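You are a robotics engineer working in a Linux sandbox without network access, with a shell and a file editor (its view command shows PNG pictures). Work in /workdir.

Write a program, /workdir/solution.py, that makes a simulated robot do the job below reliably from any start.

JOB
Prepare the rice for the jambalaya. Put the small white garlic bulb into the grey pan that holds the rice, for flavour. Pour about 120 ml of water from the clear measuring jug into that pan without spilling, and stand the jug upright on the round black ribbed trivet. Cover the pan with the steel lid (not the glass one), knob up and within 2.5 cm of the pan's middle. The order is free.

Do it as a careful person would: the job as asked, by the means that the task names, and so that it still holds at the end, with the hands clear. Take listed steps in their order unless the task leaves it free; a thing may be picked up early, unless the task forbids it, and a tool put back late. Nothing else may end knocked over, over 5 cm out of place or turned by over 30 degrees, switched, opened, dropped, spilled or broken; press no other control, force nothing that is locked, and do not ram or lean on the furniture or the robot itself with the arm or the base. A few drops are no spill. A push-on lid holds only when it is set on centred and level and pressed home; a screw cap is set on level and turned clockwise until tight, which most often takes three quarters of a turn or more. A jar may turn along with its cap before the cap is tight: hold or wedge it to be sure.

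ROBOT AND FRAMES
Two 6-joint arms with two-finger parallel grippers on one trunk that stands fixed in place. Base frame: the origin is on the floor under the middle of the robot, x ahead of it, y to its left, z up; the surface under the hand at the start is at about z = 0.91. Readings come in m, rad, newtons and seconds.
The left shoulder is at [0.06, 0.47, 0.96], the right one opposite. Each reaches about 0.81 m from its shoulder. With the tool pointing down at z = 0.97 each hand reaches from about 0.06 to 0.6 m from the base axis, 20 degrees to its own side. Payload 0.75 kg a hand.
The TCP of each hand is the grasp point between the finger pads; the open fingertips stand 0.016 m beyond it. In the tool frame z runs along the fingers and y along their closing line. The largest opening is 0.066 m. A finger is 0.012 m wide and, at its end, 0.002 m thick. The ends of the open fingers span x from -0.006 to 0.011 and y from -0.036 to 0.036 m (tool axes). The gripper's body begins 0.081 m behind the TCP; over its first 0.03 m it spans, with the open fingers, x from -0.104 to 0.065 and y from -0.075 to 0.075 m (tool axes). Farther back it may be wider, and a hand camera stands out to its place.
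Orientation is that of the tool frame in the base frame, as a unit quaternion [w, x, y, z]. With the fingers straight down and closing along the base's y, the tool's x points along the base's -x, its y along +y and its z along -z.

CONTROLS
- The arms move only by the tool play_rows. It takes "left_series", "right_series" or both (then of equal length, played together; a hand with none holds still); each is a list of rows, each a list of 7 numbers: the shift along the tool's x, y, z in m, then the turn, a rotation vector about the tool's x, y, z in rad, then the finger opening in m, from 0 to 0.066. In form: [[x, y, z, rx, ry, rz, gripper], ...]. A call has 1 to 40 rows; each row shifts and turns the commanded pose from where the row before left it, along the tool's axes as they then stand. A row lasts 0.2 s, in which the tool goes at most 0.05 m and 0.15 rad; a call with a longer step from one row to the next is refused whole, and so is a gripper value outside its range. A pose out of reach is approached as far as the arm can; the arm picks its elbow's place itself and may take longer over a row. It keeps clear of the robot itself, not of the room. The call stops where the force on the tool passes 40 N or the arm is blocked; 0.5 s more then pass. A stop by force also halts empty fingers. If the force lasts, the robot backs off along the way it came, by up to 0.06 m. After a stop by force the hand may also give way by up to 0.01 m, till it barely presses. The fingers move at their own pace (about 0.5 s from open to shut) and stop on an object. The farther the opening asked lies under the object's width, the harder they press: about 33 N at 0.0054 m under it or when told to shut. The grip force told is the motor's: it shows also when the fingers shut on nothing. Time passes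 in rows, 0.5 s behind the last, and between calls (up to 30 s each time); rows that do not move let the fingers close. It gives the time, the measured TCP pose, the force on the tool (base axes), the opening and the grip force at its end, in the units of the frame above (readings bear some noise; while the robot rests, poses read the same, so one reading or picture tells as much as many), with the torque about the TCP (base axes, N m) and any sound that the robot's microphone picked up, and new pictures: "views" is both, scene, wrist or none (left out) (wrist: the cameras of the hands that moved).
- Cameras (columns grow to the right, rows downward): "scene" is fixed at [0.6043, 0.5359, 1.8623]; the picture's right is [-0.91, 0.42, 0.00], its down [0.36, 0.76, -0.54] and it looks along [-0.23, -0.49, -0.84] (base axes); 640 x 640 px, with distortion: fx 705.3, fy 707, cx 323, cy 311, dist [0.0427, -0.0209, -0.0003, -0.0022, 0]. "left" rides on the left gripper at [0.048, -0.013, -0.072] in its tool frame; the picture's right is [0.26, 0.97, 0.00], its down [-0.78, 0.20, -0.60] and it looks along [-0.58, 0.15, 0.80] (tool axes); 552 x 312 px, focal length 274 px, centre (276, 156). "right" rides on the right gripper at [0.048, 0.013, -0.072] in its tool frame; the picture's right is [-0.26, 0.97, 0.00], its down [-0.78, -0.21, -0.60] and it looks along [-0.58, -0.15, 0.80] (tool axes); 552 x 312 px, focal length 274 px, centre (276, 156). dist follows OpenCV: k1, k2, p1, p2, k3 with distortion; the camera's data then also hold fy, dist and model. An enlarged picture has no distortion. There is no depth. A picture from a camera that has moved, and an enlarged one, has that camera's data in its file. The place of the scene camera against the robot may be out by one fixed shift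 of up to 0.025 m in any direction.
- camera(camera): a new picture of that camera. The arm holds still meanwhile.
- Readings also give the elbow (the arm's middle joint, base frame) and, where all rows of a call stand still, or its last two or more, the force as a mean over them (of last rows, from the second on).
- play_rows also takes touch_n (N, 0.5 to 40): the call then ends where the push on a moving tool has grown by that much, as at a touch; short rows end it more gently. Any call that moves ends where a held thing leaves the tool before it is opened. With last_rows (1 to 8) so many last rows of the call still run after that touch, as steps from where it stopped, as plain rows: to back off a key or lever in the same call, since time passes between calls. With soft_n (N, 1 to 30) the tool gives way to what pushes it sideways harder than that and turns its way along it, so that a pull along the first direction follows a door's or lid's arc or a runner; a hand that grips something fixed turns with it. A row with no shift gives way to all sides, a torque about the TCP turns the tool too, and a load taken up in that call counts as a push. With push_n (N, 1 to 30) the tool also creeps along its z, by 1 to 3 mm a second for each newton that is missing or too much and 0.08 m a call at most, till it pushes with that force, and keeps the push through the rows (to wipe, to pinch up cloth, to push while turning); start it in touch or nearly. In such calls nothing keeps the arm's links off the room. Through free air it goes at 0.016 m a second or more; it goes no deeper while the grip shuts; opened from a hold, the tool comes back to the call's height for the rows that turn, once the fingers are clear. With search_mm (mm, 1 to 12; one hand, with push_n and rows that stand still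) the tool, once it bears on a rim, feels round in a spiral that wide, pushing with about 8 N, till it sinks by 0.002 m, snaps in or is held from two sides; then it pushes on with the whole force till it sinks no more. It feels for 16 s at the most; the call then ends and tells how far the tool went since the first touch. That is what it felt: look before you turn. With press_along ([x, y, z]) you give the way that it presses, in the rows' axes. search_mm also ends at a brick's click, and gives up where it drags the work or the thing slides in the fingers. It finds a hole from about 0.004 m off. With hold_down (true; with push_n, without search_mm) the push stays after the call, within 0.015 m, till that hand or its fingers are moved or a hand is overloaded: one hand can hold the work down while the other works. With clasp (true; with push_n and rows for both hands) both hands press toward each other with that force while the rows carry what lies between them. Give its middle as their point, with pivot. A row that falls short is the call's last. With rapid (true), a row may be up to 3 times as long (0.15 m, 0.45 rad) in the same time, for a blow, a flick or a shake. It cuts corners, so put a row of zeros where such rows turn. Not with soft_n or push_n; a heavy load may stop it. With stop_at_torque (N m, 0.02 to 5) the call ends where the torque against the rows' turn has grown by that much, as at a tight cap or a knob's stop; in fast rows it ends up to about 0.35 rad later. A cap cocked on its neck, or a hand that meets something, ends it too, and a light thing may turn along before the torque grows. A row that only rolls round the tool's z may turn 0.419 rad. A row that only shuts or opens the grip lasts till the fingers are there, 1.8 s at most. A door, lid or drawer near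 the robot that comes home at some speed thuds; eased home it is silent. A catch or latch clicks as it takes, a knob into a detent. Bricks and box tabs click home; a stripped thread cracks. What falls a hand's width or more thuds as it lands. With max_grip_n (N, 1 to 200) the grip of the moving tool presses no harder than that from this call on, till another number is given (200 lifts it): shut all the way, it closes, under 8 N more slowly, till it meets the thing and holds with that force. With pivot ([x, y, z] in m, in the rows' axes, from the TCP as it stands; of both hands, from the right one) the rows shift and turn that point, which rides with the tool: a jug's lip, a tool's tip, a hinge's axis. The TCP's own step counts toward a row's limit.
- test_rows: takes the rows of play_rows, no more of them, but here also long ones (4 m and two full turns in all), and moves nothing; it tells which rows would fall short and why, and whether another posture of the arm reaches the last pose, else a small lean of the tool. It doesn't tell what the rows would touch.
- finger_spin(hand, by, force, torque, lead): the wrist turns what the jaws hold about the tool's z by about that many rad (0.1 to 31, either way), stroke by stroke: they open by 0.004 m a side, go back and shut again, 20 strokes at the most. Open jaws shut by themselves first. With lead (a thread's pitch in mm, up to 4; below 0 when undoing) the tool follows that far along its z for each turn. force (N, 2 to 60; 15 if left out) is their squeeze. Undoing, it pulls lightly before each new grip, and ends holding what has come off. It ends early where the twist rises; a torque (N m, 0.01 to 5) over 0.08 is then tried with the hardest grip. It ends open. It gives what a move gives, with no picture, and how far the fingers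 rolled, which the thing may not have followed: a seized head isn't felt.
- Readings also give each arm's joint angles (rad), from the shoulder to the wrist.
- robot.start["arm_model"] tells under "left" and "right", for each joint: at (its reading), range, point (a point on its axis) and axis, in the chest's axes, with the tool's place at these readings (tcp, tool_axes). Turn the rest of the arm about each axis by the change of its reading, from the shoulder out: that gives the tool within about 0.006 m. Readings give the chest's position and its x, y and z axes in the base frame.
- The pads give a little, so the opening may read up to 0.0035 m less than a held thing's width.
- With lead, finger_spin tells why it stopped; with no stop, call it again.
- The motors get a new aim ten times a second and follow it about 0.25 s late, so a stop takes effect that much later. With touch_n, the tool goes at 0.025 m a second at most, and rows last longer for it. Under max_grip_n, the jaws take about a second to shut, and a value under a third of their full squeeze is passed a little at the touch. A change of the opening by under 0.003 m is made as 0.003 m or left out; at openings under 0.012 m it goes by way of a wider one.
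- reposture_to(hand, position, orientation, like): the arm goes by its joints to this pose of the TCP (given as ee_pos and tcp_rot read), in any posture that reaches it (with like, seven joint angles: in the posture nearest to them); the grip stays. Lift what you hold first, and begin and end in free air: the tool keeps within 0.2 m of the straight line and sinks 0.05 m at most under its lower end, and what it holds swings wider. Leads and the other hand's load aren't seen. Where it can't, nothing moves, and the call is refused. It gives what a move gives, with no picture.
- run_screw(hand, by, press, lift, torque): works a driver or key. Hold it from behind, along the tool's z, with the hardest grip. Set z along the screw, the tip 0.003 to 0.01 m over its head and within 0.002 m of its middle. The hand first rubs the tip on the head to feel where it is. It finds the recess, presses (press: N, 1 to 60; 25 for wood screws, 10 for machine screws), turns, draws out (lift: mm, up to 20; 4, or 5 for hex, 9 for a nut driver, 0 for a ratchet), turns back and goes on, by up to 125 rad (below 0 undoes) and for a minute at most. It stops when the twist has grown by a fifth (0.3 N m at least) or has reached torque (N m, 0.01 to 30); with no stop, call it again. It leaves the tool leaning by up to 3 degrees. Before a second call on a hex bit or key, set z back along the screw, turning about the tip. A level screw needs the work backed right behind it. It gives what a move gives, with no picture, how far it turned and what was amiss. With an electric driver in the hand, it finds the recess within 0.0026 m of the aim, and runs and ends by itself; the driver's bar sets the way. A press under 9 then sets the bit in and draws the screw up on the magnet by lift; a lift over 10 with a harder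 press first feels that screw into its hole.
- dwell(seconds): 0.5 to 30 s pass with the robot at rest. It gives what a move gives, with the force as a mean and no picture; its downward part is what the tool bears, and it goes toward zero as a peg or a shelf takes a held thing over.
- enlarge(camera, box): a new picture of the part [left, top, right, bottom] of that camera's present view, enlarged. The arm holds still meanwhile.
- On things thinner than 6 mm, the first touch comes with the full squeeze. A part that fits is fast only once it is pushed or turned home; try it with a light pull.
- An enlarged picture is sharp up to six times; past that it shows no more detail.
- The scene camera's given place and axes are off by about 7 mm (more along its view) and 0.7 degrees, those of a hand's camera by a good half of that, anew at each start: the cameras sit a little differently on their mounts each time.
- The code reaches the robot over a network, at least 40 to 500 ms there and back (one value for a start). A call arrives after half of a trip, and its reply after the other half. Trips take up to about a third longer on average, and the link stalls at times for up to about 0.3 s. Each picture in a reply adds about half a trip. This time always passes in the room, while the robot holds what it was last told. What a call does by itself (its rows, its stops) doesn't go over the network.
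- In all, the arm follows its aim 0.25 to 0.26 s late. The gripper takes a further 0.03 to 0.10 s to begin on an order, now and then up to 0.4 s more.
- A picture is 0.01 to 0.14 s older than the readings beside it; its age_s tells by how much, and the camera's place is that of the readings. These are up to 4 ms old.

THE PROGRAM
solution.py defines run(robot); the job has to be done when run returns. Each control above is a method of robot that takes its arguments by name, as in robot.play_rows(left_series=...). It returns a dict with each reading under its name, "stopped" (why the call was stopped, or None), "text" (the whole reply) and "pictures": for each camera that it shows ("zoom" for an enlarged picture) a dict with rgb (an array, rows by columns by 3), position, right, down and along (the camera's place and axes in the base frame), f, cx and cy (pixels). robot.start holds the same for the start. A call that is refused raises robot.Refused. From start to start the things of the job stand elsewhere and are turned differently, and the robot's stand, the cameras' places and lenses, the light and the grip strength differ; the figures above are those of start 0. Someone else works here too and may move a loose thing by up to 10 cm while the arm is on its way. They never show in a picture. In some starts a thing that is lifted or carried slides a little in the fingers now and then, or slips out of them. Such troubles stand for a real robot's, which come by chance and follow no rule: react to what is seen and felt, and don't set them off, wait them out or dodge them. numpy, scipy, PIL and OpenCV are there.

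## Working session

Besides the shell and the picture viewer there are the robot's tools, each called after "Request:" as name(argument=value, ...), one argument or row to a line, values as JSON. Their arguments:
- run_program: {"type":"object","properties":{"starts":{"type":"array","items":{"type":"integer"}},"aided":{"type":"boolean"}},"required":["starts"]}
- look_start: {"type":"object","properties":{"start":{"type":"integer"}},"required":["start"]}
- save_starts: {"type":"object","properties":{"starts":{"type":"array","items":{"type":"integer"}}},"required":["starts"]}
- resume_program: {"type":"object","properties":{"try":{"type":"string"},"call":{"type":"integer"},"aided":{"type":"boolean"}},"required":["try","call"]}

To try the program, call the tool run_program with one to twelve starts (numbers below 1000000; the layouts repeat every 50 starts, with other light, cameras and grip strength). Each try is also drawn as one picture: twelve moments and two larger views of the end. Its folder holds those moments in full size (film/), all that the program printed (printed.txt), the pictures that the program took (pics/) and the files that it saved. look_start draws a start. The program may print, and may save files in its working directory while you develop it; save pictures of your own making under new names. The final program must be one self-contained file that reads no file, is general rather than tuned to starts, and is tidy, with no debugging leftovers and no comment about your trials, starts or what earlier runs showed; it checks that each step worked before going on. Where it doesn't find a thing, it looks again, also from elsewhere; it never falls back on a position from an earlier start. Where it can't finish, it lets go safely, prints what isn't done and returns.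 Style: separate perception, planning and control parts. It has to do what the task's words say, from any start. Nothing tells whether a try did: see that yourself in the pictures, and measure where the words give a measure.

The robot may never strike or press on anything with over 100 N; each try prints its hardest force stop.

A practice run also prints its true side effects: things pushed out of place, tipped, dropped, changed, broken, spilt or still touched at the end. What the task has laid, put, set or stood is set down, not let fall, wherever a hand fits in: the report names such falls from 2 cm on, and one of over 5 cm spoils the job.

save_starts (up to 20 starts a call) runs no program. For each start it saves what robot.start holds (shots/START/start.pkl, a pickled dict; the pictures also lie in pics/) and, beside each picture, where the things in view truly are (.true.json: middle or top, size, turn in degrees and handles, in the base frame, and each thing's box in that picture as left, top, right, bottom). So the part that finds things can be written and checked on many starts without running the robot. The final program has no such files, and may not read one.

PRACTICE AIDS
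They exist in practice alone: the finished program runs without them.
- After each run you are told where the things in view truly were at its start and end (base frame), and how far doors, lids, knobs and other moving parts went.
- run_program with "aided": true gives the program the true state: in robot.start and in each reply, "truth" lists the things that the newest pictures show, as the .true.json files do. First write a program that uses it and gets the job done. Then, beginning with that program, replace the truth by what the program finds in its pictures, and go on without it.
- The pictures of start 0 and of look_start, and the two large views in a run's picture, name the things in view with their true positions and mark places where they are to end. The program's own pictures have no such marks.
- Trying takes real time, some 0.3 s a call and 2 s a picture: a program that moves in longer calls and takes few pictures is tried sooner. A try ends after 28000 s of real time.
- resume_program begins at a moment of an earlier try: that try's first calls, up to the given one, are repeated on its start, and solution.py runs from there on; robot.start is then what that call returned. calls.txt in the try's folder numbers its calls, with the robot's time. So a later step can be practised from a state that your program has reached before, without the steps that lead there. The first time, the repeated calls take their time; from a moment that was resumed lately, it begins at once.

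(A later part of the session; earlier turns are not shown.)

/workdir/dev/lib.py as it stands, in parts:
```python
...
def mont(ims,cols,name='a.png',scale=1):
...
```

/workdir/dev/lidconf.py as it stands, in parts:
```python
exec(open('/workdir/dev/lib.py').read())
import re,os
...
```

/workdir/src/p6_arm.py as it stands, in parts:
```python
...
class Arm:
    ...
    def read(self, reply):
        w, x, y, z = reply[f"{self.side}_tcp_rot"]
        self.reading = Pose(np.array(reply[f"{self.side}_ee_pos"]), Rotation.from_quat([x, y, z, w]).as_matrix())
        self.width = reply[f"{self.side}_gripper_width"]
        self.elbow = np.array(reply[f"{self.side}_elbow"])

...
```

Request:
run_program(
  starts=[200,201,202,203,204,205,206,207,208,209,210,211],
)

```text
start 200: the program ran to its end; ended at 530 s after 188 calls; force stops 0; side effects: none; picture: runs/031_start200/film.png
truly, at the start (base frame, m): garlic bulb middle [0.419, 0.234, 0.936], turned 19.0 degrees; rice pan middle [0.514, -0.023, 0.962], turned 19.0 degrees; measuring jug middle [0.374, -0.356, 0.982], turned -111.0 degrees; trivet top [0.573, -0.296, 0.928], turned -92.0 degrees; steel lid middle [0.601, 0.253, 0.937], turned -112.0 degrees; rice pan rim top [0.514, -0.023, 1.014], turned 19.0 degrees; lid middle [0.44, -0.58, 1.004], turned 90.0 degrees; oregano jar middle [0.44, -0.58, 0.96], turned 90.0 degrees; paprika jar middle [0.41, -0.65, 0.96], turned 90.0 degrees; salt shaker middle [0.43, -0.72, 0.954], turned 90.0 degrees; pepper mill middle [0.38, -0.8, 1.0], turned 90.0 degrees; trivet middle [0.573, -0.296, 0.919], turned -92.0 degrees; onion middle [0.4, 0.84, 0.949], turned 90.0 degrees
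truly, at the end (base frame, m): rice pan middle [0.518, -0.021, 0.962], turned 19.0 degrees; measuring jug middle [0.565, -0.304, 1.0], turned -131.0 degrees; trivet top [0.573, -0.296, 0.928], turned -92.0 degrees; steel lid middle [0.519, -0.022, 1.035], turned -158.0 degrees; rice pan rim top [0.518, -0.021, 1.014], turned 19.0 degrees; lid middle [0.41, -0.65, 1.004], turned 90.0 degrees; paprika jar middle [0.41, -0.65, 0.96], turned 90.0 degrees; pepper mill middle [0.38, -0.8, 1.0], turned 90.0 degrees; oregano jar middle [0.44, -0.58, 0.96], turned 90.0 degrees; salt shaker middle [0.43, -0.72, 0.954], turned 90.0 degrees; onion middle [0.4, 0.84, 0.949], turned 90.0 degrees
truly, parts that move: heat dial turns from 0 (shut) to 180 (open) degrees: 0 at the start, 0 to 0 on the way, 0 at the end; kitchen timer's dial turns from 0 (shut) to 355 (open) degrees: 0 at the start, 0 to 0 on the way, 0 at the end
Water poured into the pan: 123 ml
Done.

start 201: the program ran to its end; ended at 370 s after 150 calls; force stops 0; side effects: none; picture: runs/031_start201/film.png
truly, at the start (base frame, m): garlic bulb middle [0.379, 0.274, 0.936], turned 12.0 degrees; rice pan middle [0.468, 0.018, 0.962], turned 9.0 degrees; measuring jug middle [0.368, -0.292, 0.982], turned -178.0 degrees; trivet top [0.59, -0.29, 0.928], turned 90.0 degrees; steel lid middle [0.588, 0.247, 0.937], turned -7.0 degrees; rice pan rim top [0.468, 0.018, 1.014], turned 9.0 degrees; lid middle [0.44, -0.58, 1.004], turned 90.0 degrees; lid middle [0.41, -0.65, 1.004], turned 90.0 degrees; oregano jar middle [0.44, -0.58, 0.96], turned 90.0 degrees; paprika jar middle [0.41, -0.65, 0.96], turned 90.0 degrees; salt shaker middle [0.43, -0.72, 0.954], turned 90.0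 degrees; pepper mill middle [0.38, -0.8, 1.0], turned 90.0 degrees; trivet middle [0.59, -0.29, 0.919], turned 90.0 degrees; onion middle [0.4, 0.84, 0.949], turned 90.0 degrees
truly, at the end (base frame, m): rice pan middle [0.472, 0.019, 0.962], turned 6.0 degrees; measuring jug middle [0.58, -0.284, 1.0], turned 156.0 degrees; trivet top [0.59, -0.29, 0.928], turned 90.0 degrees; steel lid middle [0.474, 0.019, 1.035], turned -19.0 degrees; rice pan rim top [0.472, 0.019, 1.014], turned 6.0 degrees; lid middle [0.41, -0.65, 1.004], turned 90.0 degrees; lid middle [0.44, -0.58, 1.004], turned 90.0 degrees; paprika jar middle [0.41, -0.65, 0.96], turned 90.0 degrees; oregano jar middle [0.44, -0.58, 0.96], turned 90.0 degrees; pepper mill middle [0.38, -0.8, 1.0], turned 90.0 degrees; salt shaker middle [0.43, -0.72, 0.954], turned 90.0 degrees; onion middle [0.4, 0.84, 0.949], turned 90.0 degrees; hot sauce bottle middle [0.4, -0.9, 1.001], turned 90.0 degrees
truly, parts that move: heat dial turns from 0 (shut) to 180 (open) degrees: 0 at the start, 0 to 0 on the way, 0 at the end; kitchen timer's dial turns from 0 (shut) to 355 (open) degrees: 0 at the start, 0 to 0 on the way, 0 at the end
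Water poured into the pan: 117 ml
Done.

start 202: the program ran to its end; ended at 388 s after 155 calls; force stops 0; side effects: none; picture: runs/031_start202/film.png
truly, at the start (base frame, m): garlic bulb middle [0.309, 0.247, 0.936], turned -82.0 degrees; rice pan middle [0.509, 0.04, 0.962], turned -4.0 degrees; measuring jug middle [0.35, -0.212, 0.982], turned 177.0 degrees; trivet top [0.557, -0.247, 0.928], turned 83.0 degrees; steel lid middle [0.535, 0.273, 0.937], turned -9.0 degrees; rice pan rim top [0.509, 0.04, 1.014], turned -4.0 degrees; lid middle [0.44, -0.53, 1.004], turned 90.0 degrees; lid middle [0.41, -0.6, 1.004], turned 90.0 degrees; oregano jar middle [0.44, -0.53, 0.96], turned 90.0 degrees; paprika jar middle [0.41, -0.6, 0.96], turned 90.0 degrees; pepper mill middle [0.38, -0.75, 1.0], turned 90.0 degrees; trivet middle [0.557, -0.247, 0.919], turned 83.0 degrees; hot sauce bottle middle [0.4, -0.85, 1.001], turned 90.0 degrees
truly, at the end (base frame, m): rice pan middle [0.504, 0.037, 0.962], turned 0.0 degrees; measuring jug middle [0.55, -0.24, 1.0], turned 156.0 degrees; steel lid middle [0.505, 0.036, 1.035], turned -9.0 degrees; rice pan rim top [0.504, 0.037, 1.014], turned 0.0 degrees; lid middle [0.41, -0.6, 1.004], turned 90.0 degrees; lid middle [0.44, -0.53, 1.004], turned 90.0 degrees; paprika jar middle [0.41, -0.6, 0.96], turned 90.0 degrees; pepper mill middle [0.38, -0.75, 1.0], turned 90.0 degrees; oregano jar middle [0.44, -0.53, 0.96], turned 90.0 degrees; salt shaker middle [0.43, -0.67, 0.954], turned 90.0 degrees; hot sauce bottle middle [0.4, -0.85, 1.001], turned 90.0 degrees
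truly, parts that move: heat dial turns from 0 (shut) to 180 (open) degrees: 0 at the start, 0 to 0 on the way, 0 at the end
Water poured into the pan: 130 ml
Done.

start 203: the program ran to its end; ended at 362 s after 141 calls; force stops 0; side effects: none; picture: runs/031_start203/film.png
truly, at the start (base frame, m): garlic bulb middle [0.441, 0.224, 0.936], turned -173.0 degrees; rice pan middle [0.407, 0.037, 0.962], turned 103.0 degrees; measuring jug middle [0.361, -0.228, 0.982], turned 98.0 degrees; trivet top [0.58, -0.305, 0.928], turned -90.0 degrees; steel lid middle [0.685, 0.241, 0.937], turned 23.0 degrees; rice pan rim top [0.407, 0.037, 1.014], turned 103.0 degrees; lid middle [0.44, -0.53, 1.004], turned 90.0 degrees; lid middle [0.41, -0.6, 1.004], turned 90.0 degrees; oregano jar middle [0.44, -0.53, 0.96], turned 90.0 degrees; paprika jar middle [0.41, -0.6, 0.96], turned 90.0 degrees; salt shaker middle [0.43, -0.67, 0.954], turned 90.0 degrees; pepper mill middle [0.38, -0.75, 1.0], turned 90.0 degrees; trivet middle [0.58, -0.305, 0.919], turned -90.0 degrees; hot sauce bottle middle [0.4, -0.85, 1.001], turned 90.0 degrees
truly, at the end (base frame, m): rice pan middle [0.407, 0.036, 0.962], turned 103.0 degrees; measuring jug middle [0.572, -0.299, 1.0], turned 144.0 degrees; trivet top [0.58, -0.305, 0.928], turned -91.0 degrees; steel lid middle [0.407, 0.035, 1.035], turned -14.0 degrees; rice pan rim top [0.407, 0.036, 1.014], turned 103.0 degrees; lid middle [0.41, -0.6, 1.004], turned 90.0 degrees; lid middle [0.44, -0.53, 1.004], turned 90.0 degrees; pepper mill middle [0.38, -0.75, 1.0], turned 90.0 degrees; paprika jar middle [0.41, -0.6, 0.96], turned 90.0 degrees; salt shaker middle [0.43, -0.67, 0.954], turned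 90.0 degrees; oregano jar middle [0.44, -0.53, 0.96], turned 90.0 degrees; hot sauce bottle middle [0.4, -0.85, 1.001], turned 90.0 degrees; onion middle [0.4, 0.89, 0.949], turned 90.0 degrees
truly, parts that move: heat dial turns from 0 (shut) to 180 (open) degrees: 0 at the start, 0 to 0 on the way, 0 at the end; kitchen timer's dial turns from 0 (shut) to 355 (open) degrees: 0 at the start, 0 to 0 on the way, 0 at the end
Water poured into the pan: 118 ml
Done.

start 204: the program ran to its end; ended at 337 s after 141 calls; force stops 0; side effects: none; picture: runs/031_start204/film.png
truly, at the start (base frame, m): garlic bulb middle [0.417, 0.184, 0.936], turned 107.0 degrees; rice pan middle [0.38, -0.034, 0.962], turned 89.0 degrees; measuring jug middle [0.358, -0.262, 0.982], turned -90.0 degrees; trivet top [0.59, -0.29, 0.928], turned 90.0 degrees; steel lid middle [0.587, 0.293, 0.937], turned 72.0 degrees; rice pan rim top [0.38, -0.034, 1.014], turned 89.0 degrees; lid middle [0.44, -0.58, 1.004], turned 90.0 degrees; lid middle [0.41, -0.65, 1.004], turned 90.0 degrees; oregano jar middle [0.44, -0.58, 0.96], turned 90.0 degrees; paprika jar middle [0.41, -0.65, 0.96], turned 90.0 degrees; pepper mill middle [0.38, -0.8, 1.0], turned 90.0 degrees; trivet middle [0.59, -0.29, 0.919], turned 90.0 degrees; onion middle [0.4, 0.84, 0.949], turned 90.0 degrees
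truly, at the end (base frame, m): rice pan middle [0.381, -0.03, 0.962], turned 86.0 degrees; measuring jug middle [0.583, -0.3, 1.0], turned -131.0 degrees; trivet top [0.59, -0.29, 0.928], turned 90.0 degrees; steel lid middle [0.382, -0.03, 1.035], turned 13.0 degrees; rice pan rim top [0.381, -0.03, 1.014], turned 86.0 degrees; lid middle [0.41, -0.65, 1.004], turned 90.0 degrees; lid middle [0.44, -0.58, 1.004], turned 90.0 degrees; paprika jar middle [0.41, -0.65, 0.96], turned 90.0 degrees; oregano jar middle [0.44, -0.58, 0.96], turned 90.0 degrees; pepper mill middle [0.38, -0.8, 1.0], turned 90.0 degrees; salt shaker middle [0.43, -0.72, 0.954], turned 90.0 degrees; onion middle [0.4, 0.84, 0.949], turned 90.0 degrees; hot sauce bottle middle [0.4, -0.9, 1.001], turned 90.0 degrees
truly, parts that move: heat dial turns from 0 (shut) to 180 (open) degrees: 0 at the start, 0 to 0 on the way, 0 at the end; kitchen timer's dial turns from 0 (shut) to 355 (open) degrees: 0 at the start, 0 to 0 on the way, 0 at the end
Water poured into the pan: 117 ml
Done.

start 205: the program ran to its end; ended at 242 s after 96 calls; force stops 0; side effects: water jug tipped; spilled 292 ml or g; water jug is still touched; water jug was dropped, not set down; something was spilt; picture: runs/031_start205/film.png
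truly, at the start (base frame, m): garlic bulb middle [0.364, 0.221, 0.936], turned 8.0 degrees; rice pan middle [0.429, -0.001, 0.962], turned 99.0 degrees; measuring jug middle [0.368, -0.237, 0.982], turned -143.0 degrees; trivet top [0.59, -0.24, 0.928], turned 90.0 degrees; steel lid middle [0.557, 0.232, 0.937], turned 178.0 degrees; rice pan rim top [0.429, -0.001, 1.014], turned 99.0 degrees; lid middle [0.44, -0.53, 1.004], turned 90.0 degrees; lid middle [0.41, -0.6, 1.004], turned 90.0 degrees; oregano jar middle [0.44, -0.53, 0.96], turned 90.0 degrees; paprika jar middle [0.41, -0.6, 0.96], turned 90.0 degrees; salt shaker middle [0.43, -0.67, 0.954], turned 90.0 degrees; pepper mill middle [0.38, -0.75, 1.0], turned 90.0 degrees; hot sauce bottle middle [0.4, -0.85, 1.001], turned 90.0 degrees; trivet middle [0.59, -0.24, 0.919], turned 90.0 degrees
truly, at the end (base frame, m): garlic bulb middle [0.422, -0.001, 0.942], turned 149.0 degrees; rice pan middle [0.425, 0.0, 0.962], turned 101.0 degrees; measuring jug middle [0.2, -0.201, 0.877], turned 100.0 degrees; trivet top [0.59, -0.24, 0.928], turned 90.0 degrees; steel lid middle [0.557, 0.232, 0.937], turned 177.0 degrees; rice pan rim top [0.425, 0.0, 1.014], turned 101.0 degrees; lid middle [0.41, -0.6, 1.004], turned 90.0 degrees; lid middle [0.44, -0.53, 1.004], turned 90.0 degrees; paprika jar middle [0.41, -0.6, 0.96], turned 90.0 degrees; oregano jar middle [0.44, -0.53, 0.96], turned 90.0 degrees; onion middle [0.4, 0.89, 0.949], turned 90.0 degrees
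Trying again, because the pan is not where it was.
Trying again, because the jug slipped out of the fingers.
Stopping, because the controller broke the call off; the robot may have moved. Not done: pour the water and stand the jug on the trivet, cover the pan.
The right arm stays where it is, because the right arm did not get through: out of reach.

start 206: the program ran to its end; ended at 318 s after 142 calls; force stops 0; side effects: none; picture: runs/031_start206/film.png
truly, at the start (base frame, m): garlic bulb middle [0.462, 0.332, 0.936], turned 141.0 degrees; rice pan middle [0.45, 0.05, 0.962], turned 90.0 degrees; measuring jug middle [0.363, -0.204, 0.982], turned 77.0 degrees; trivet top [0.59, -0.19, 0.928], turned 90.0 degrees; steel lid middle [0.638, 0.285, 0.937], turned -9.0 degrees; rice pan rim top [0.45, 0.05, 1.014], turned 90.0 degrees; lid middle [0.41, -0.55, 1.004], turned 90.0 degrees; lid middle [0.44, -0.48, 1.004], turned 90.0 degrees; paprika jar middle [0.41, -0.55, 0.96], turned 90.0 degrees; oregano jar middle [0.44, -0.48, 0.96], turned 90.0 degrees; salt shaker middle [0.43, -0.62, 0.954], turned 90.0 degrees; pepper mill middle [0.38, -0.7, 1.0], turned 90.0 degrees; hot sauce bottle middle [0.4, -0.8, 1.001], turned 90.0 degrees; glass lid middle [0.665, -0.57, 0.949], turned 115.0 degrees
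truly, at the end (base frame, m): rice pan middle [0.45, 0.045, 0.962], turned 91.0 degrees; measuring jug middle [0.578, -0.185, 1.0], turned 157.0 degrees; trivet top [0.59, -0.19, 0.928], turned 90.0 degrees; steel lid middle [0.45, 0.044, 1.035], turned -30.0 degrees; rice pan rim top [0.45, 0.045, 1.014], turned 91.0 degrees; pepper mill middle [0.38, -0.7, 1.0], turned 90.0 degrees; lid middle [0.4, -0.8, 1.087], turned 90.0 degrees; salt shaker middle [0.43, -0.62, 0.954], turned 90.0 degrees; kitchen roll middle [0.38, -1.01, 1.025], turned 90.0 degrees
truly, parts that move: heat dial turns from 0 (shut) to 180 (open) degrees: 0 at the start, 0 to 0 on the way, 0 at the end; kitchen timer's dial turns from 0 (shut) to 355 (open) degrees: 0 at the start, 0 to 0 on the way, 0 at the end
Water poured into the pan: 116 ml
Done.

start 207: the program ran to its end; ended at 378 s after 165 calls; force stops 0; side effects: none; picture: runs/031_start207/film.png
truly, at the start (base frame, m): garlic bulb middle [0.492, 0.266, 0.936], turned 78.0 degrees; rice pan middle [0.418, 0.061, 0.962], turned -1.0 degrees; measuring jug middle [0.366, -0.268, 0.982], turned -82.0 degrees; trivet top [0.569, -0.189, 0.928], turned 179.0 degrees; steel lid middle [0.715, 0.285, 0.937], turned 112.0 degrees; rice pan rim top [0.418, 0.061, 1.014], turned -1.0 degrees; lid middle [0.41, -0.55, 1.004], turned 90.0 degrees; lid middle [0.44, -0.48, 1.004], turned 90.0 degrees; paprika jar middle [0.41, -0.55, 0.96], turned 90.0 degrees; oregano jar middle [0.44, -0.48, 0.96], turned 90.0 degrees; salt shaker middle [0.43, -0.62, 0.954], turned 90.0 degrees; pepper mill middle [0.38, -0.7, 1.0], turned 90.0 degrees; hot sauce bottle middle [0.4, -0.8, 1.001], turned 90.0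 degrees; glass lid middle [0.665, -0.57, 0.949], turned 115.0 degrees
truly, at the end (base frame, m): rice pan middle [0.42, 0.059, 0.962], turned -2.0 degrees; measuring jug middle [0.567, -0.203, 1.0], turned -108.0 degrees; trivet top [0.569, -0.189, 0.928], turned 179.0 degrees; steel lid middle [0.421, 0.058, 1.038], turned 78.0 degrees; rice pan rim top [0.42, 0.059, 1.014], turned -2.0 degrees; lid middle [0.41, -0.55, 1.004], turned 90.0 degrees; pepper mill middle [0.38, -0.7, 1.0], turned 90.0 degrees; lid middle [0.44, -0.48, 1.004], turned 90.0 degrees; paprika jar middle [0.41, -0.55, 0.96], turned 90.0 degrees; salt shaker middle [0.43, -0.62, 0.954], turned 90.0 degrees; oregano jar middle [0.44, -0.48, 0.96], turned 90.0 degrees; hot sauce bottle middle [0.4, -0.8, 1.001], turned 90.0 degrees
truly, parts that move: heat dial turns from 0 (shut) to 180 (open) degrees: 0 at the start, 0 to 0 on the way, 0 at the end; kitchen timer's dial turns from 0 (shut) to 355 (open) degrees: 0 at the start, 0 to 0 on the way, 0 at the end
Water poured into the pan: 114 ml
Done.

start 208: the program ran to its end; ended at 856 s after 293 calls; force stops 0; side effects: water jug tipped; spilled 263 ml or g; water jug was dropped, not set down; something was spilt; picture: runs/031_start208/film.png
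truly, at the start (base frame, m): garlic bulb middle [0.419, 0.307, 0.936], turned -172.0 degrees; rice pan middle [0.495, 0.131, 0.962], turned -4.0 degrees; measuring jug middle [0.376, -0.086, 0.982], turned -77.0 degrees; trivet top [0.59, -0.14, 0.928], turned 90.0 degrees; steel lid middle [0.664, 0.364, 0.937], turned 97.0 degrees; rice pan rim top [0.495, 0.131, 1.014], turned -4.0 degrees; lid middle [0.41, -0.5, 1.004], turned 90.0 degrees; lid middle [0.44, -0.43, 1.004], turned 90.0 degrees; paprika jar middle [0.41, -0.5, 0.96], turned 90.0 degrees; oregano jar middle [0.44, -0.43, 0.96], turned 90.0 degrees; pepper mill middle [0.38, -0.65, 1.0], turned 90.0 degrees; salt shaker middle [0.43, -0.57, 0.954], turned 90.0 degrees; lid middle [0.4, -0.75, 1.087], turned 90.0 degrees; hot sauce bottle middle [0.4, -0.75, 1.001], turned 90.0 degrees; glass lid middle [0.665, -0.52, 0.949], turned 115.0 degrees
truly, at the end (base frame, m): garlic bulb middle [0.507, 0.122, 0.942], turned 177.0 degrees; rice pan middle [0.495, 0.131, 0.962], turned -4.0 degrees; measuring jug middle [0.458, -0.215, 0.972], turned -10.0 degrees; trivet top [0.59, -0.14, 0.928], turned 90.0 degrees; steel lid middle [0.664, 0.364, 0.937], turned 97.0 degrees; rice pan rim top [0.495, 0.131, 1.014], turned -4.0 degrees; pepper mill middle [0.38, -0.65, 1.0], turned 90.0 degrees; lid middle [0.41, -0.5, 1.004], turned 90.0 degrees; lid middle [0.4, -0.75, 1.087], turned 90.0 degrees; paprika jar middle [0.41, -0.5, 0.96], turned 90.0 degrees; lid middle [0.44, -0.43, 1.004], turned 90.0 degrees; salt shaker middle [0.43, -0.57, 0.954], turned 90.0 degrees; hot sauce bottle middle [0.4, -0.75, 1.001], turned 90.0 degrees; oregano jar middle [0.44, -0.43, 0.96], turned 90.0 degrees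; kitchen roll middle [0.38, -0.96, 1.025], turned 90.0 degrees
truly, parts that move: heat dial turns from 0 (shut) to 180 (open) degrees: 0 at the start, 0 to 0 on the way, 0 at the end
Trying again, because the jug slipped out of the fingers.
Trying again, because the jug is nowhere to be seen.
Trying again, because there is no clear way to the jug.
Trying again, because the jug is nowhere to be seen.
Trying again, because the jug is not where it was.
Stopping, because there is no clear way to the jug. Not done: pour the water and stand the jug on the trivet, cover the pan.

start 209: the program ran to its end; ended at 301 s after 137 calls; force stops 0; side effects: none; picture: runs/031_start209/film.png
truly, at the start (base frame, m): garlic bulb middle [0.411, 0.299, 0.936], turned -35.0 degrees; rice pan middle [0.389, 0.036, 0.962], turned -87.0 degrees; measuring jug middle [0.35, -0.262, 0.982], turned 85.0 degrees; trivet top [0.565, -0.23, 0.928], turned -1.0 degrees; steel lid middle [0.579, 0.314, 0.937], turned 171.0 degrees; rice pan rim top [0.389, 0.036, 1.014], turned -87.0 degrees; lid middle [0.44, -0.53, 1.004], turned 90.0 degrees; lid middle [0.41, -0.6, 1.004], turned 90.0 degrees; oregano jar middle [0.44, -0.53, 0.96], turned 90.0 degrees; paprika jar middle [0.41, -0.6, 0.96], turned 90.0 degrees; salt shaker middle [0.43, -0.67, 0.954], turned 90.0 degrees; pepper mill middle [0.38, -0.75, 1.0], turned 90.0 degrees; hot sauce bottle middle [0.4, -0.85, 1.001], turned 90.0 degrees; trivet middle [0.565, -0.23, 0.919], turned -1.0 degrees
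truly, at the end (base frame, m): rice pan middle [0.389, 0.033, 0.962], turned -87.0 degrees; measuring jug middle [0.552, -0.226, 1.0], turned 167.0 degrees; trivet top [0.565, -0.23, 0.928], turned -1.0 degrees; steel lid middle [0.39, 0.032, 1.035], turned 137.0 degrees; rice pan rim top [0.389, 0.033, 1.014], turned -87.0 degrees; lid middle [0.41, -0.6, 1.004], turned 90.0 degrees; paprika jar middle [0.41, -0.6, 0.96], turned 90.0 degrees; pepper mill middle [0.38, -0.75, 1.0], turned 90.0 degrees; salt shaker middle [0.43, -0.67, 0.954], turned 90.0 degrees; onion middle [0.4, 0.89, 0.949], turned 90.0 degrees
truly, parts that move: heat dial turns from 0 (shut) to 180 (open) degrees: 0 at the start, 0 to 0 on the way, 0 at the end; kitchen timer's dial turns from 0 (shut) to 355 (open) degrees: 0 at the start, 0 to 0 on the way, 0 at the end
Water poured into the pan: 114 ml
Done.

start 210: the program ran to its end; ended at 542 s after 176 calls; force stops 0; side effects: none; picture: runs/031_start210/film.png
truly, at the start (base frame, m): garlic bulb middle [0.433, 0.286, 0.936], turned 163.0 degrees; rice pan middle [0.522, 0.008, 0.962], turned -179.0 degrees; measuring jug middle [0.353, -0.291, 0.982], turned -85.0 degrees; trivet top [0.569, -0.275, 0.928], turned -89.0 degrees; steel lid middle [0.659, 0.352, 0.937], turned -12.0 degrees; rice pan rim top [0.522, 0.008, 1.014], turned -179.0 degrees; lid middle [0.44, -0.53, 1.004], turned 90.0 degrees; lid middle [0.41, -0.6, 1.004], turned 90.0 degrees; oregano jar middle [0.44, -0.53, 0.96], turned 90.0 degrees; paprika jar middle [0.41, -0.6, 0.96], turned 90.0 degrees; pepper mill middle [0.38, -0.75, 1.0], turned 90.0 degrees; trivet middle [0.569, -0.275, 0.919], turned -89.0 degrees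; hot sauce bottle middle [0.4, -0.85, 1.001], turned 90.0 degrees
truly, at the end (base frame, m): rice pan middle [0.525, 0.005, 0.962], turned -179.0 degrees; measuring jug middle [0.564, -0.288, 1.0], turned -119.0 degrees; trivet top [0.569, -0.275, 0.928], turned -89.0 degrees; steel lid middle [0.526, 0.004, 1.035], turned -34.0 degrees; rice pan rim top [0.525, 0.005, 1.014], turned -179.0 degrees; lid middle [0.41, -0.6, 1.004], turned 90.0 degrees; lid middle [0.44, -0.53, 1.004], turned 90.0 degrees; paprika jar middle [0.41, -0.6, 0.96], turned 90.0 degrees; pepper mill middle [0.38, -0.75, 1.0], turned 90.0 degrees; oregano jar middle [0.44, -0.53, 0.96], turned 90.0 degrees; salt shaker middle [0.43, -0.67, 0.954], turned 90.0 degrees; hot sauce bottle middle [0.4, -0.85, 1.001], turned 90.0 degrees; onion middle [0.4, 0.89, 0.949], turned 90.0 degrees
truly, parts that move: heat dial turns from 0 (shut) to 180 (open) degrees: 0 at the start, 0 to 0 on the way, 0 at the end; kitchen timer's dial turns from 0 (shut) to 355 (open) degrees: 0 at the start, 0 to 0 on the way, 0 at the end
Water poured into the pan: 125 ml
Done.

start 211: the program ran to its end; ended at 579 s after 218 calls; force stops 0; side effects: garlic bulb was let fall 2 cm into its place; picture: runs/031_start211/film.png
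truly, at the start (base frame, m): garlic bulb middle [0.479, 0.16, 0.936], turned -24.0 degrees; rice pan middle [0.536, -0.024, 0.962], turned 71.0 degrees; measuring jug middle [0.484, -0.302, 0.982], turned -1.0 degrees; trivet top [0.683, -0.351, 0.928], turned 85.0 degrees; steel lid middle [0.649, 0.313, 0.937], turned 63.0 degrees; rice pan rim top [0.536, -0.024, 1.014], turned 71.0 degrees; lid middle [0.51, -0.6, 1.004], turned 90.0 degrees; lid middle [0.54, -0.53, 1.004], turned 90.0 degrees; paprika jar middle [0.51, -0.6, 0.96], turned 90.0 degrees; oregano jar middle [0.54, -0.53, 0.96], turned 90.0 degrees; salt shaker middle [0.53, -0.67, 0.954], turned 90.0 degrees; pepper mill middle [0.48, -0.75, 1.0], turned 90.0 degrees
truly, at the end (base frame, m): rice pan middle [0.536, -0.024, 0.962], turned 70.0 degrees; measuring jug middle [0.681, -0.363, 1.0], turned -120.0 degrees; trivet top [0.683, -0.351, 0.928], turned 85.0 degrees; steel lid middle [0.535, -0.023, 1.035], turned 1.0 degrees; rice pan rim top [0.536, -0.024, 1.014], turned 70.0 degrees; lid middle [0.51, -0.6, 1.004], turned 90.0 degrees; pepper mill middle [0.48, -0.75, 1.0], turned 90.0 degrees; paprika jar middle [0.51, -0.6, 0.96], turned 90.0 degrees; lid middle [0.54, -0.53, 1.004], turned 90.0 degrees; oregano jar middle [0.54, -0.53, 0.96], turned 90.0 degrees; salt shaker middle [0.53, -0.67, 0.954], turned 90.0 degrees
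truly, parts that move: heat dial turns from 0 (shut) to 180 (open) degrees: 0 at the start, 0 to 0 on the way, 0 at the end; kitchen timer's dial turns from 0 (shut) to 355 (open) degrees: 0 at the start, 0 to 0 on the way, 0 at the end
Trying again, because what looked like the garlic is something else.
Trying again, because the jug is not where it was.
Water poured into the pan: 127 ml
Done.
```

View /workdir/runs/031_start205/film.png

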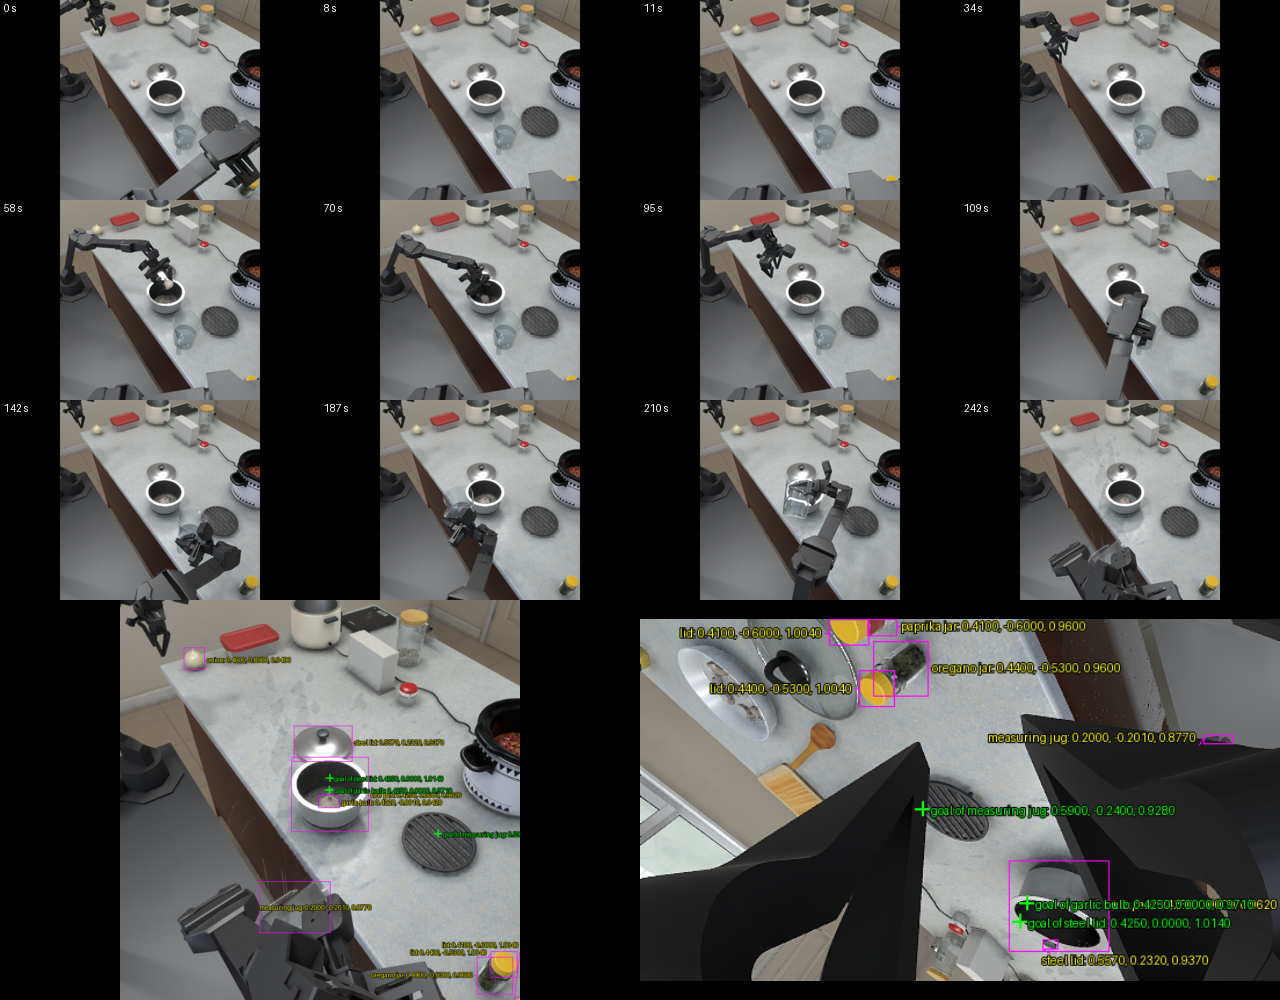

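View /workdir/runs/031_start208/film.png

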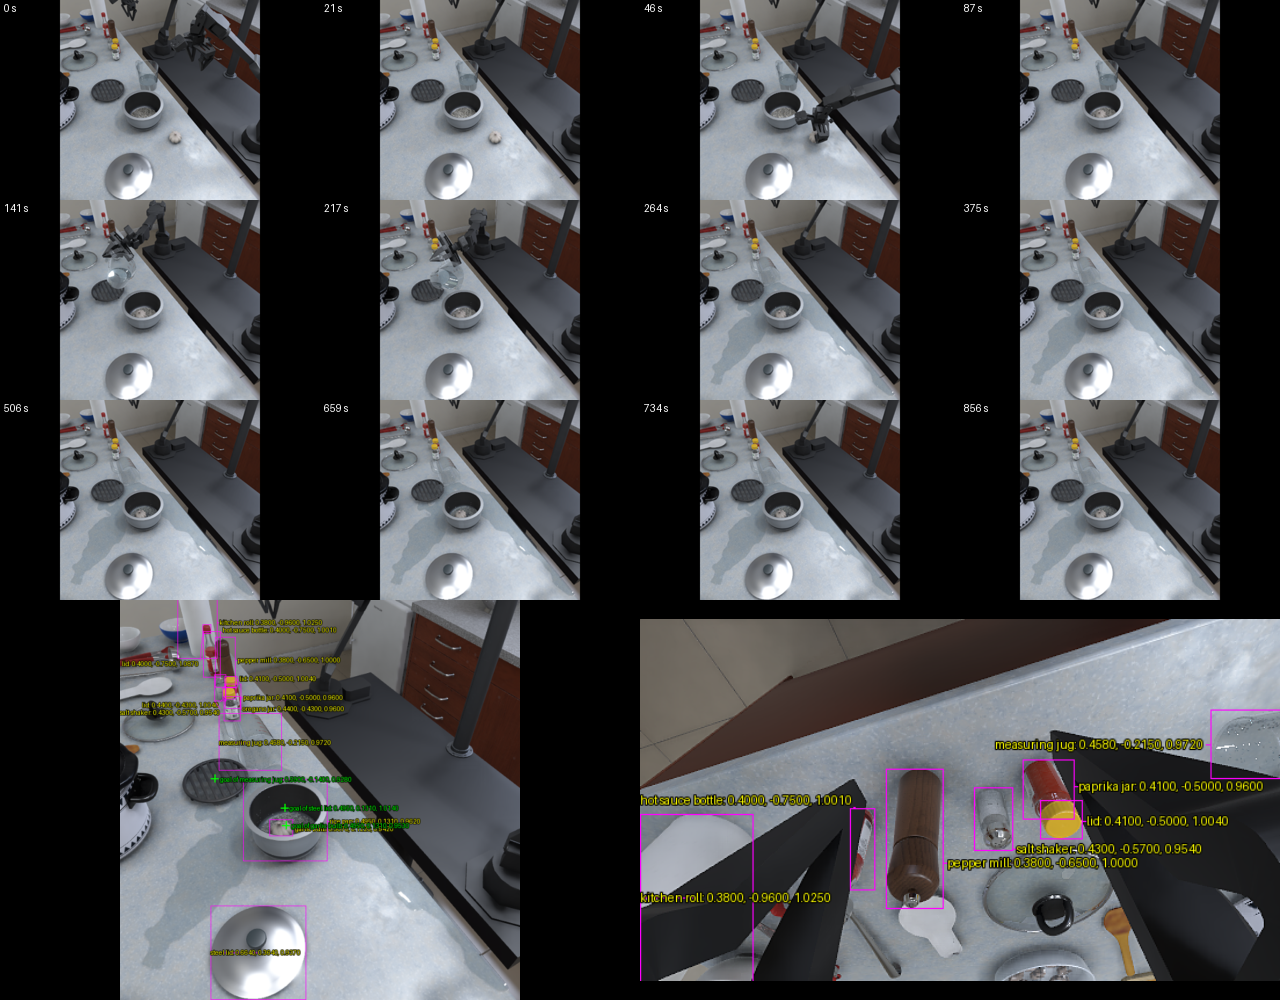

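```bash
cd /workdir; ls runs/031_start205 runs/031_start205/pics | head -80; sed -n 50,100p runs/031_start205/calls.txt | cut -c1-260
```

```text
runs/031_start205:
calls.txt
film
film.png
pics
printed.txt
solution.py

runs/031_start205/pics:
000_left.json
000_left.png
000_right.json
000_right.png
000_scene.json
000_scene.png
004_scene.json
004_scene.png
005_zoom.json
005_zoom.png
006_scene.json
006_scene.png
007_zoom.json
007_zoom.png
008_scene.json
008_scene.png
009_zoom.json
009_zoom.png
010_scene.json
010_scene.png
011_zoom.json
011_zoom.png
012_scene.json
012_scene.png
013_zoom.json
013_zoom.png
014_right.json
014_right.png
017_left.json
017_left.png
018_left.json
018_left.png
019_zoom.json
019_zoom.png
020_zoom.json
020_zoom.png
023_left.json
023_left.png
025_left.json
025_left.png
028_left.json
028_left.png
031_left.json
031_left.png
035_zoom.json
035_zoom.png
038_left.json
038_left.png
041_zoom.json
041_zoom.png
043_zoom.json
043_zoom.png
048_zoom.json
048_zoom.png
056_left.json
056_left.png
057_left.json
057_left.png
061_zoom.json
061_zoom.png
062_zoom.json
062_zoom.png
065_right.json
065_right.png
068_zoom.json
068_zoom.png
069_zoom.json
069_zoom.png
071_zoom.json
071_zoom.png
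072_zoom.json
50 102.8 s enlarge
51 109.2 s play_rows
52 109.3 s camera
53 124.8 s play_rows
54 125.0 s enlarge
55 125.3 s enlarge
56 128.1 s play_rows
57 128.3 s enlarge
58 128.6 s enlarge
59 130.7 s play_rows
60 132.7 s play_rows
61 135.1 s play_rows
62 135.2 s enlarge
63 136.5 s play_rows
64 139.1 s play_rows
65 139.2 s enlarge
66 141.6 s enlarge
67 147.2 s play_rows
68 147.3 s enlarge
69 161.0 s play_rows
70 161.1 s enlarge
71 167.2 s play_rows
72 167.4 s enlarge
73 172.1 s play_rows
74 172.2 s enlarge
75 180.9 s play_rows
76 181.0 s enlarge
77 186.8 s play_rows
78 187.0 s enlarge
79 190.2 s play_rows
80 190.3 s enlarge
81 195.4 s play_rows
82 195.5 s enlarge
83 198.6 s enlarge
84 206.1 s play_rows
85 206.2 s enlarge
86 209.8 s play_rows
87 214.0 s play_rows
88 216.3 s play_rows
89 221.9 s play_rows
90 222.0 s enlarge
91 230.8 s play_rows
92 230.9 s enlarge
93 234.3 s play_rows
94 241.5 s play_rows
95 242.4 s reposture_to
```

```bash
cd /workdir && cat > dev/zooms.py <<'EOF'
# zooms.py run from to cols size
exec(open('/workdir/dev/lib.py').read())
import os
run,a,b,cols,size=sys.argv[1],*map(int,sys.argv[2:6]); ims=[]
for f in sorted(glob.glob(f'/workdir/runs/{run}/pics/*_zoom.png')):
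    n=int(os.path.basename(f)[:3])
    if a<=n<=b:
        im=cv2.resize(cv2.imread(f),(size,size),interpolation=cv2.INTER_AREA); cv2.putText(im,str(n),(4,16),0,0.6,(0,255,0),2); ims.append(im)
mont(ims,cols,sys.argv[6] if len(sys.argv)>6 else 'a.png')
EOF
ls runs/031_start205/pics | grep png | tail -22 | tr '\n' ' '; echo; cat runs/031_start205/pics/072_zoom.json | head -c 600; echo; python3 dev/zooms.py 031_start205 71 120 5 380 a.png; sed -n 40,100p runs/031_start208/calls.txt | tr '\n' ';'; ls runs/031_start208/pics | grep png | sed -n 20,60p | tr '\n' ' '
```

```text
061_zoom.png 062_zoom.png 065_right.png 068_zoom.png 069_zoom.png 071_zoom.png 072_zoom.png 077_zoom.png 080_zoom.png 081_zoom.png 084_zoom.png 087_zoom.png 089_zoom.png 092_zoom.png 094_zoom.png 097_zoom.png 099_zoom.png 101_zoom.png 102_zoom.png 105_zoom.png 112_zoom.png 114_zoom.png 
{"position": [0.0155, -0.5624, 1.737], "right": [0.8339, -0.5519, 0.0], "down": [-0.4098, -0.6192, -0.6699], "along": [0.3697, 0.5586, -0.7425], "f": 1795.4, "cx": 77.8, "cy": -144.5, "age_s": 0.054}
40 68.3 s enlarge;41 69.4 s play_rows;42 70.5 s play_rows;43 75.1 s play_rows;44 81.4 s play_rows;45 81.5 s camera;46 82.5 s camera;47 87.1 s play_rows;48 87.2 s enlarge;49 87.7 s enlarge;50 95.1 s play_rows;51 95.2 s camera;52 103.5 s play_rows;53 103.7 s enlarge;54 104.0 s enlarge;55 107.2 s play_rows;56 107.4 s enlarge;57 107.7 s enlarge;58 110.1 s play_rows;59 112.3 s play_rows;60 112.4 s enlarge;61 113.6 s play_rows;62 116.2 s play_rows;63 116.3 s enlarge;64 119.2 s enlarge;65 124.3 s play_rows;66 125.7 s play_rows;67 125.8 s enlarge;68 129.6 s play_rows;69 129.7 s enlarge;70 141.3 s play_rows;71 149.9 s play_rows;72 154.3 s play_rows;73 156.6 s play_rows;74 156.7 s enlarge;75 160.3 s play_rows;76 164.9 s play_rows;77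 167.1 s play_rows;78 175.8 s play_rows;79 184.3 s play_rows;80 189.8 s play_rows;81 189.9 s enlarge;82 200.2 s play_rows;83 208.8 s play_rows;84 217.2 s play_rows;85 217.3 s enlarge;86 221.1 s play_rows;87 225.3 s play_rows;88 227.5 s play_rows;89 236.2 s play_rows;90 244.8 s play_rows;91 250.4 s play_rows;92 250.6 s camera;93 253.5 s enlarge;94 255.8 s enlarge;95 258.2 s enlarge;96 261.2 s enlarge;97 263.9 s enlarge;98 266.4 s enlarge;99 269.2 s enlarge;100 272.1 s enlarge;025_left.png 028_left.png 033_left.png 036_zoom.png 039_zoom.png 041_zoom.png 048_zoom.png 055_left.png 056_left.png 059_zoom.png 060_zoom.png 063_right.png 066_zoom.png 067_zoom.png 069_zoom.png 070_zoom.png 074_zoom.png 078_zoom.png 079_zoom.png 083_zoom.png 085_zoom.png 092_zoom.png 102_zoom.png 108_zoom.png 117_scene.png 118_zoom.png 119_zoom.png 120_zoom.png 121_zoom.png 122_zoom.png 124_zoom.png 125_zoom.png 126_zoom.png 127_zoom.png 128_zoom.png 129_zoom.png 131_zoom.png 132_zoom.png 133_zoom.png 134_zoom.png 135_zoom.png 
```

View /workdir/pics/a.png

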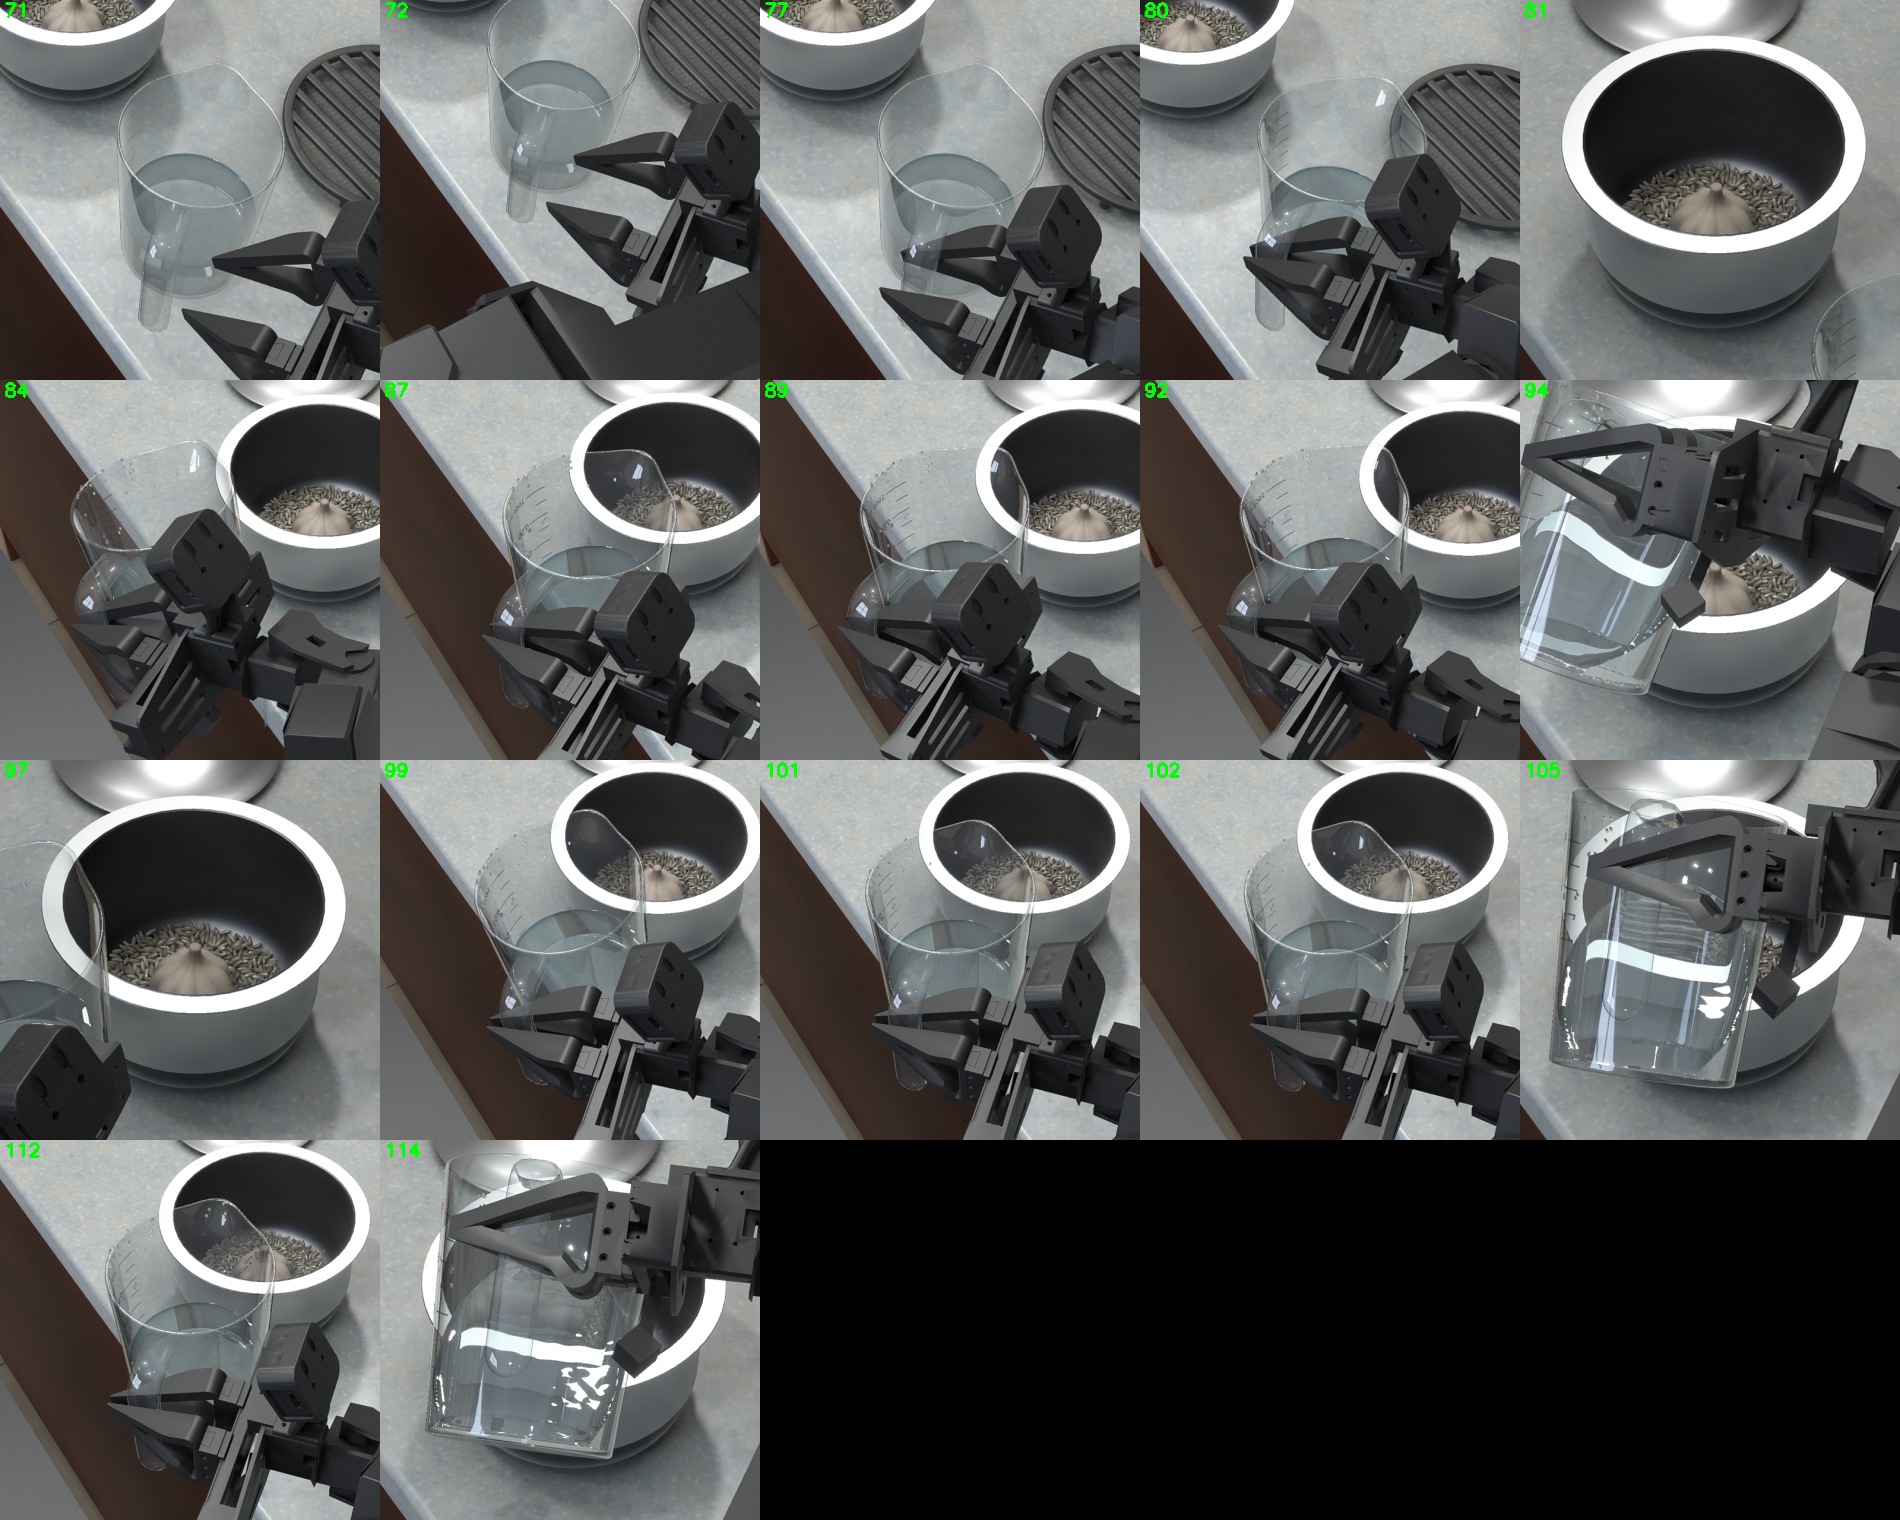

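```bash
cd /workdir && python3 dev/zooms.py 031_start208 69 110 3 520 a.png; ls runs/031_start208/film runs/031_start205/film
```

```text
runs/031_start205/film:
00_0s.png
01_8s.png
02_11s.png
03_34s.png
04_58s.png
05_70s.png
06_95s.png
07_109s.png
08_142s.png
09_187s.png
10_210s.png
11_242s.png

runs/031_start208/film:
00_0s.png
01_21s.png
02_46s.png
03_87s.png
04_141s.png
05_217s.png
06_264s.png
07_375s.png
08_506s.png
09_659s.png
10_734s.png
11_856s.png
```

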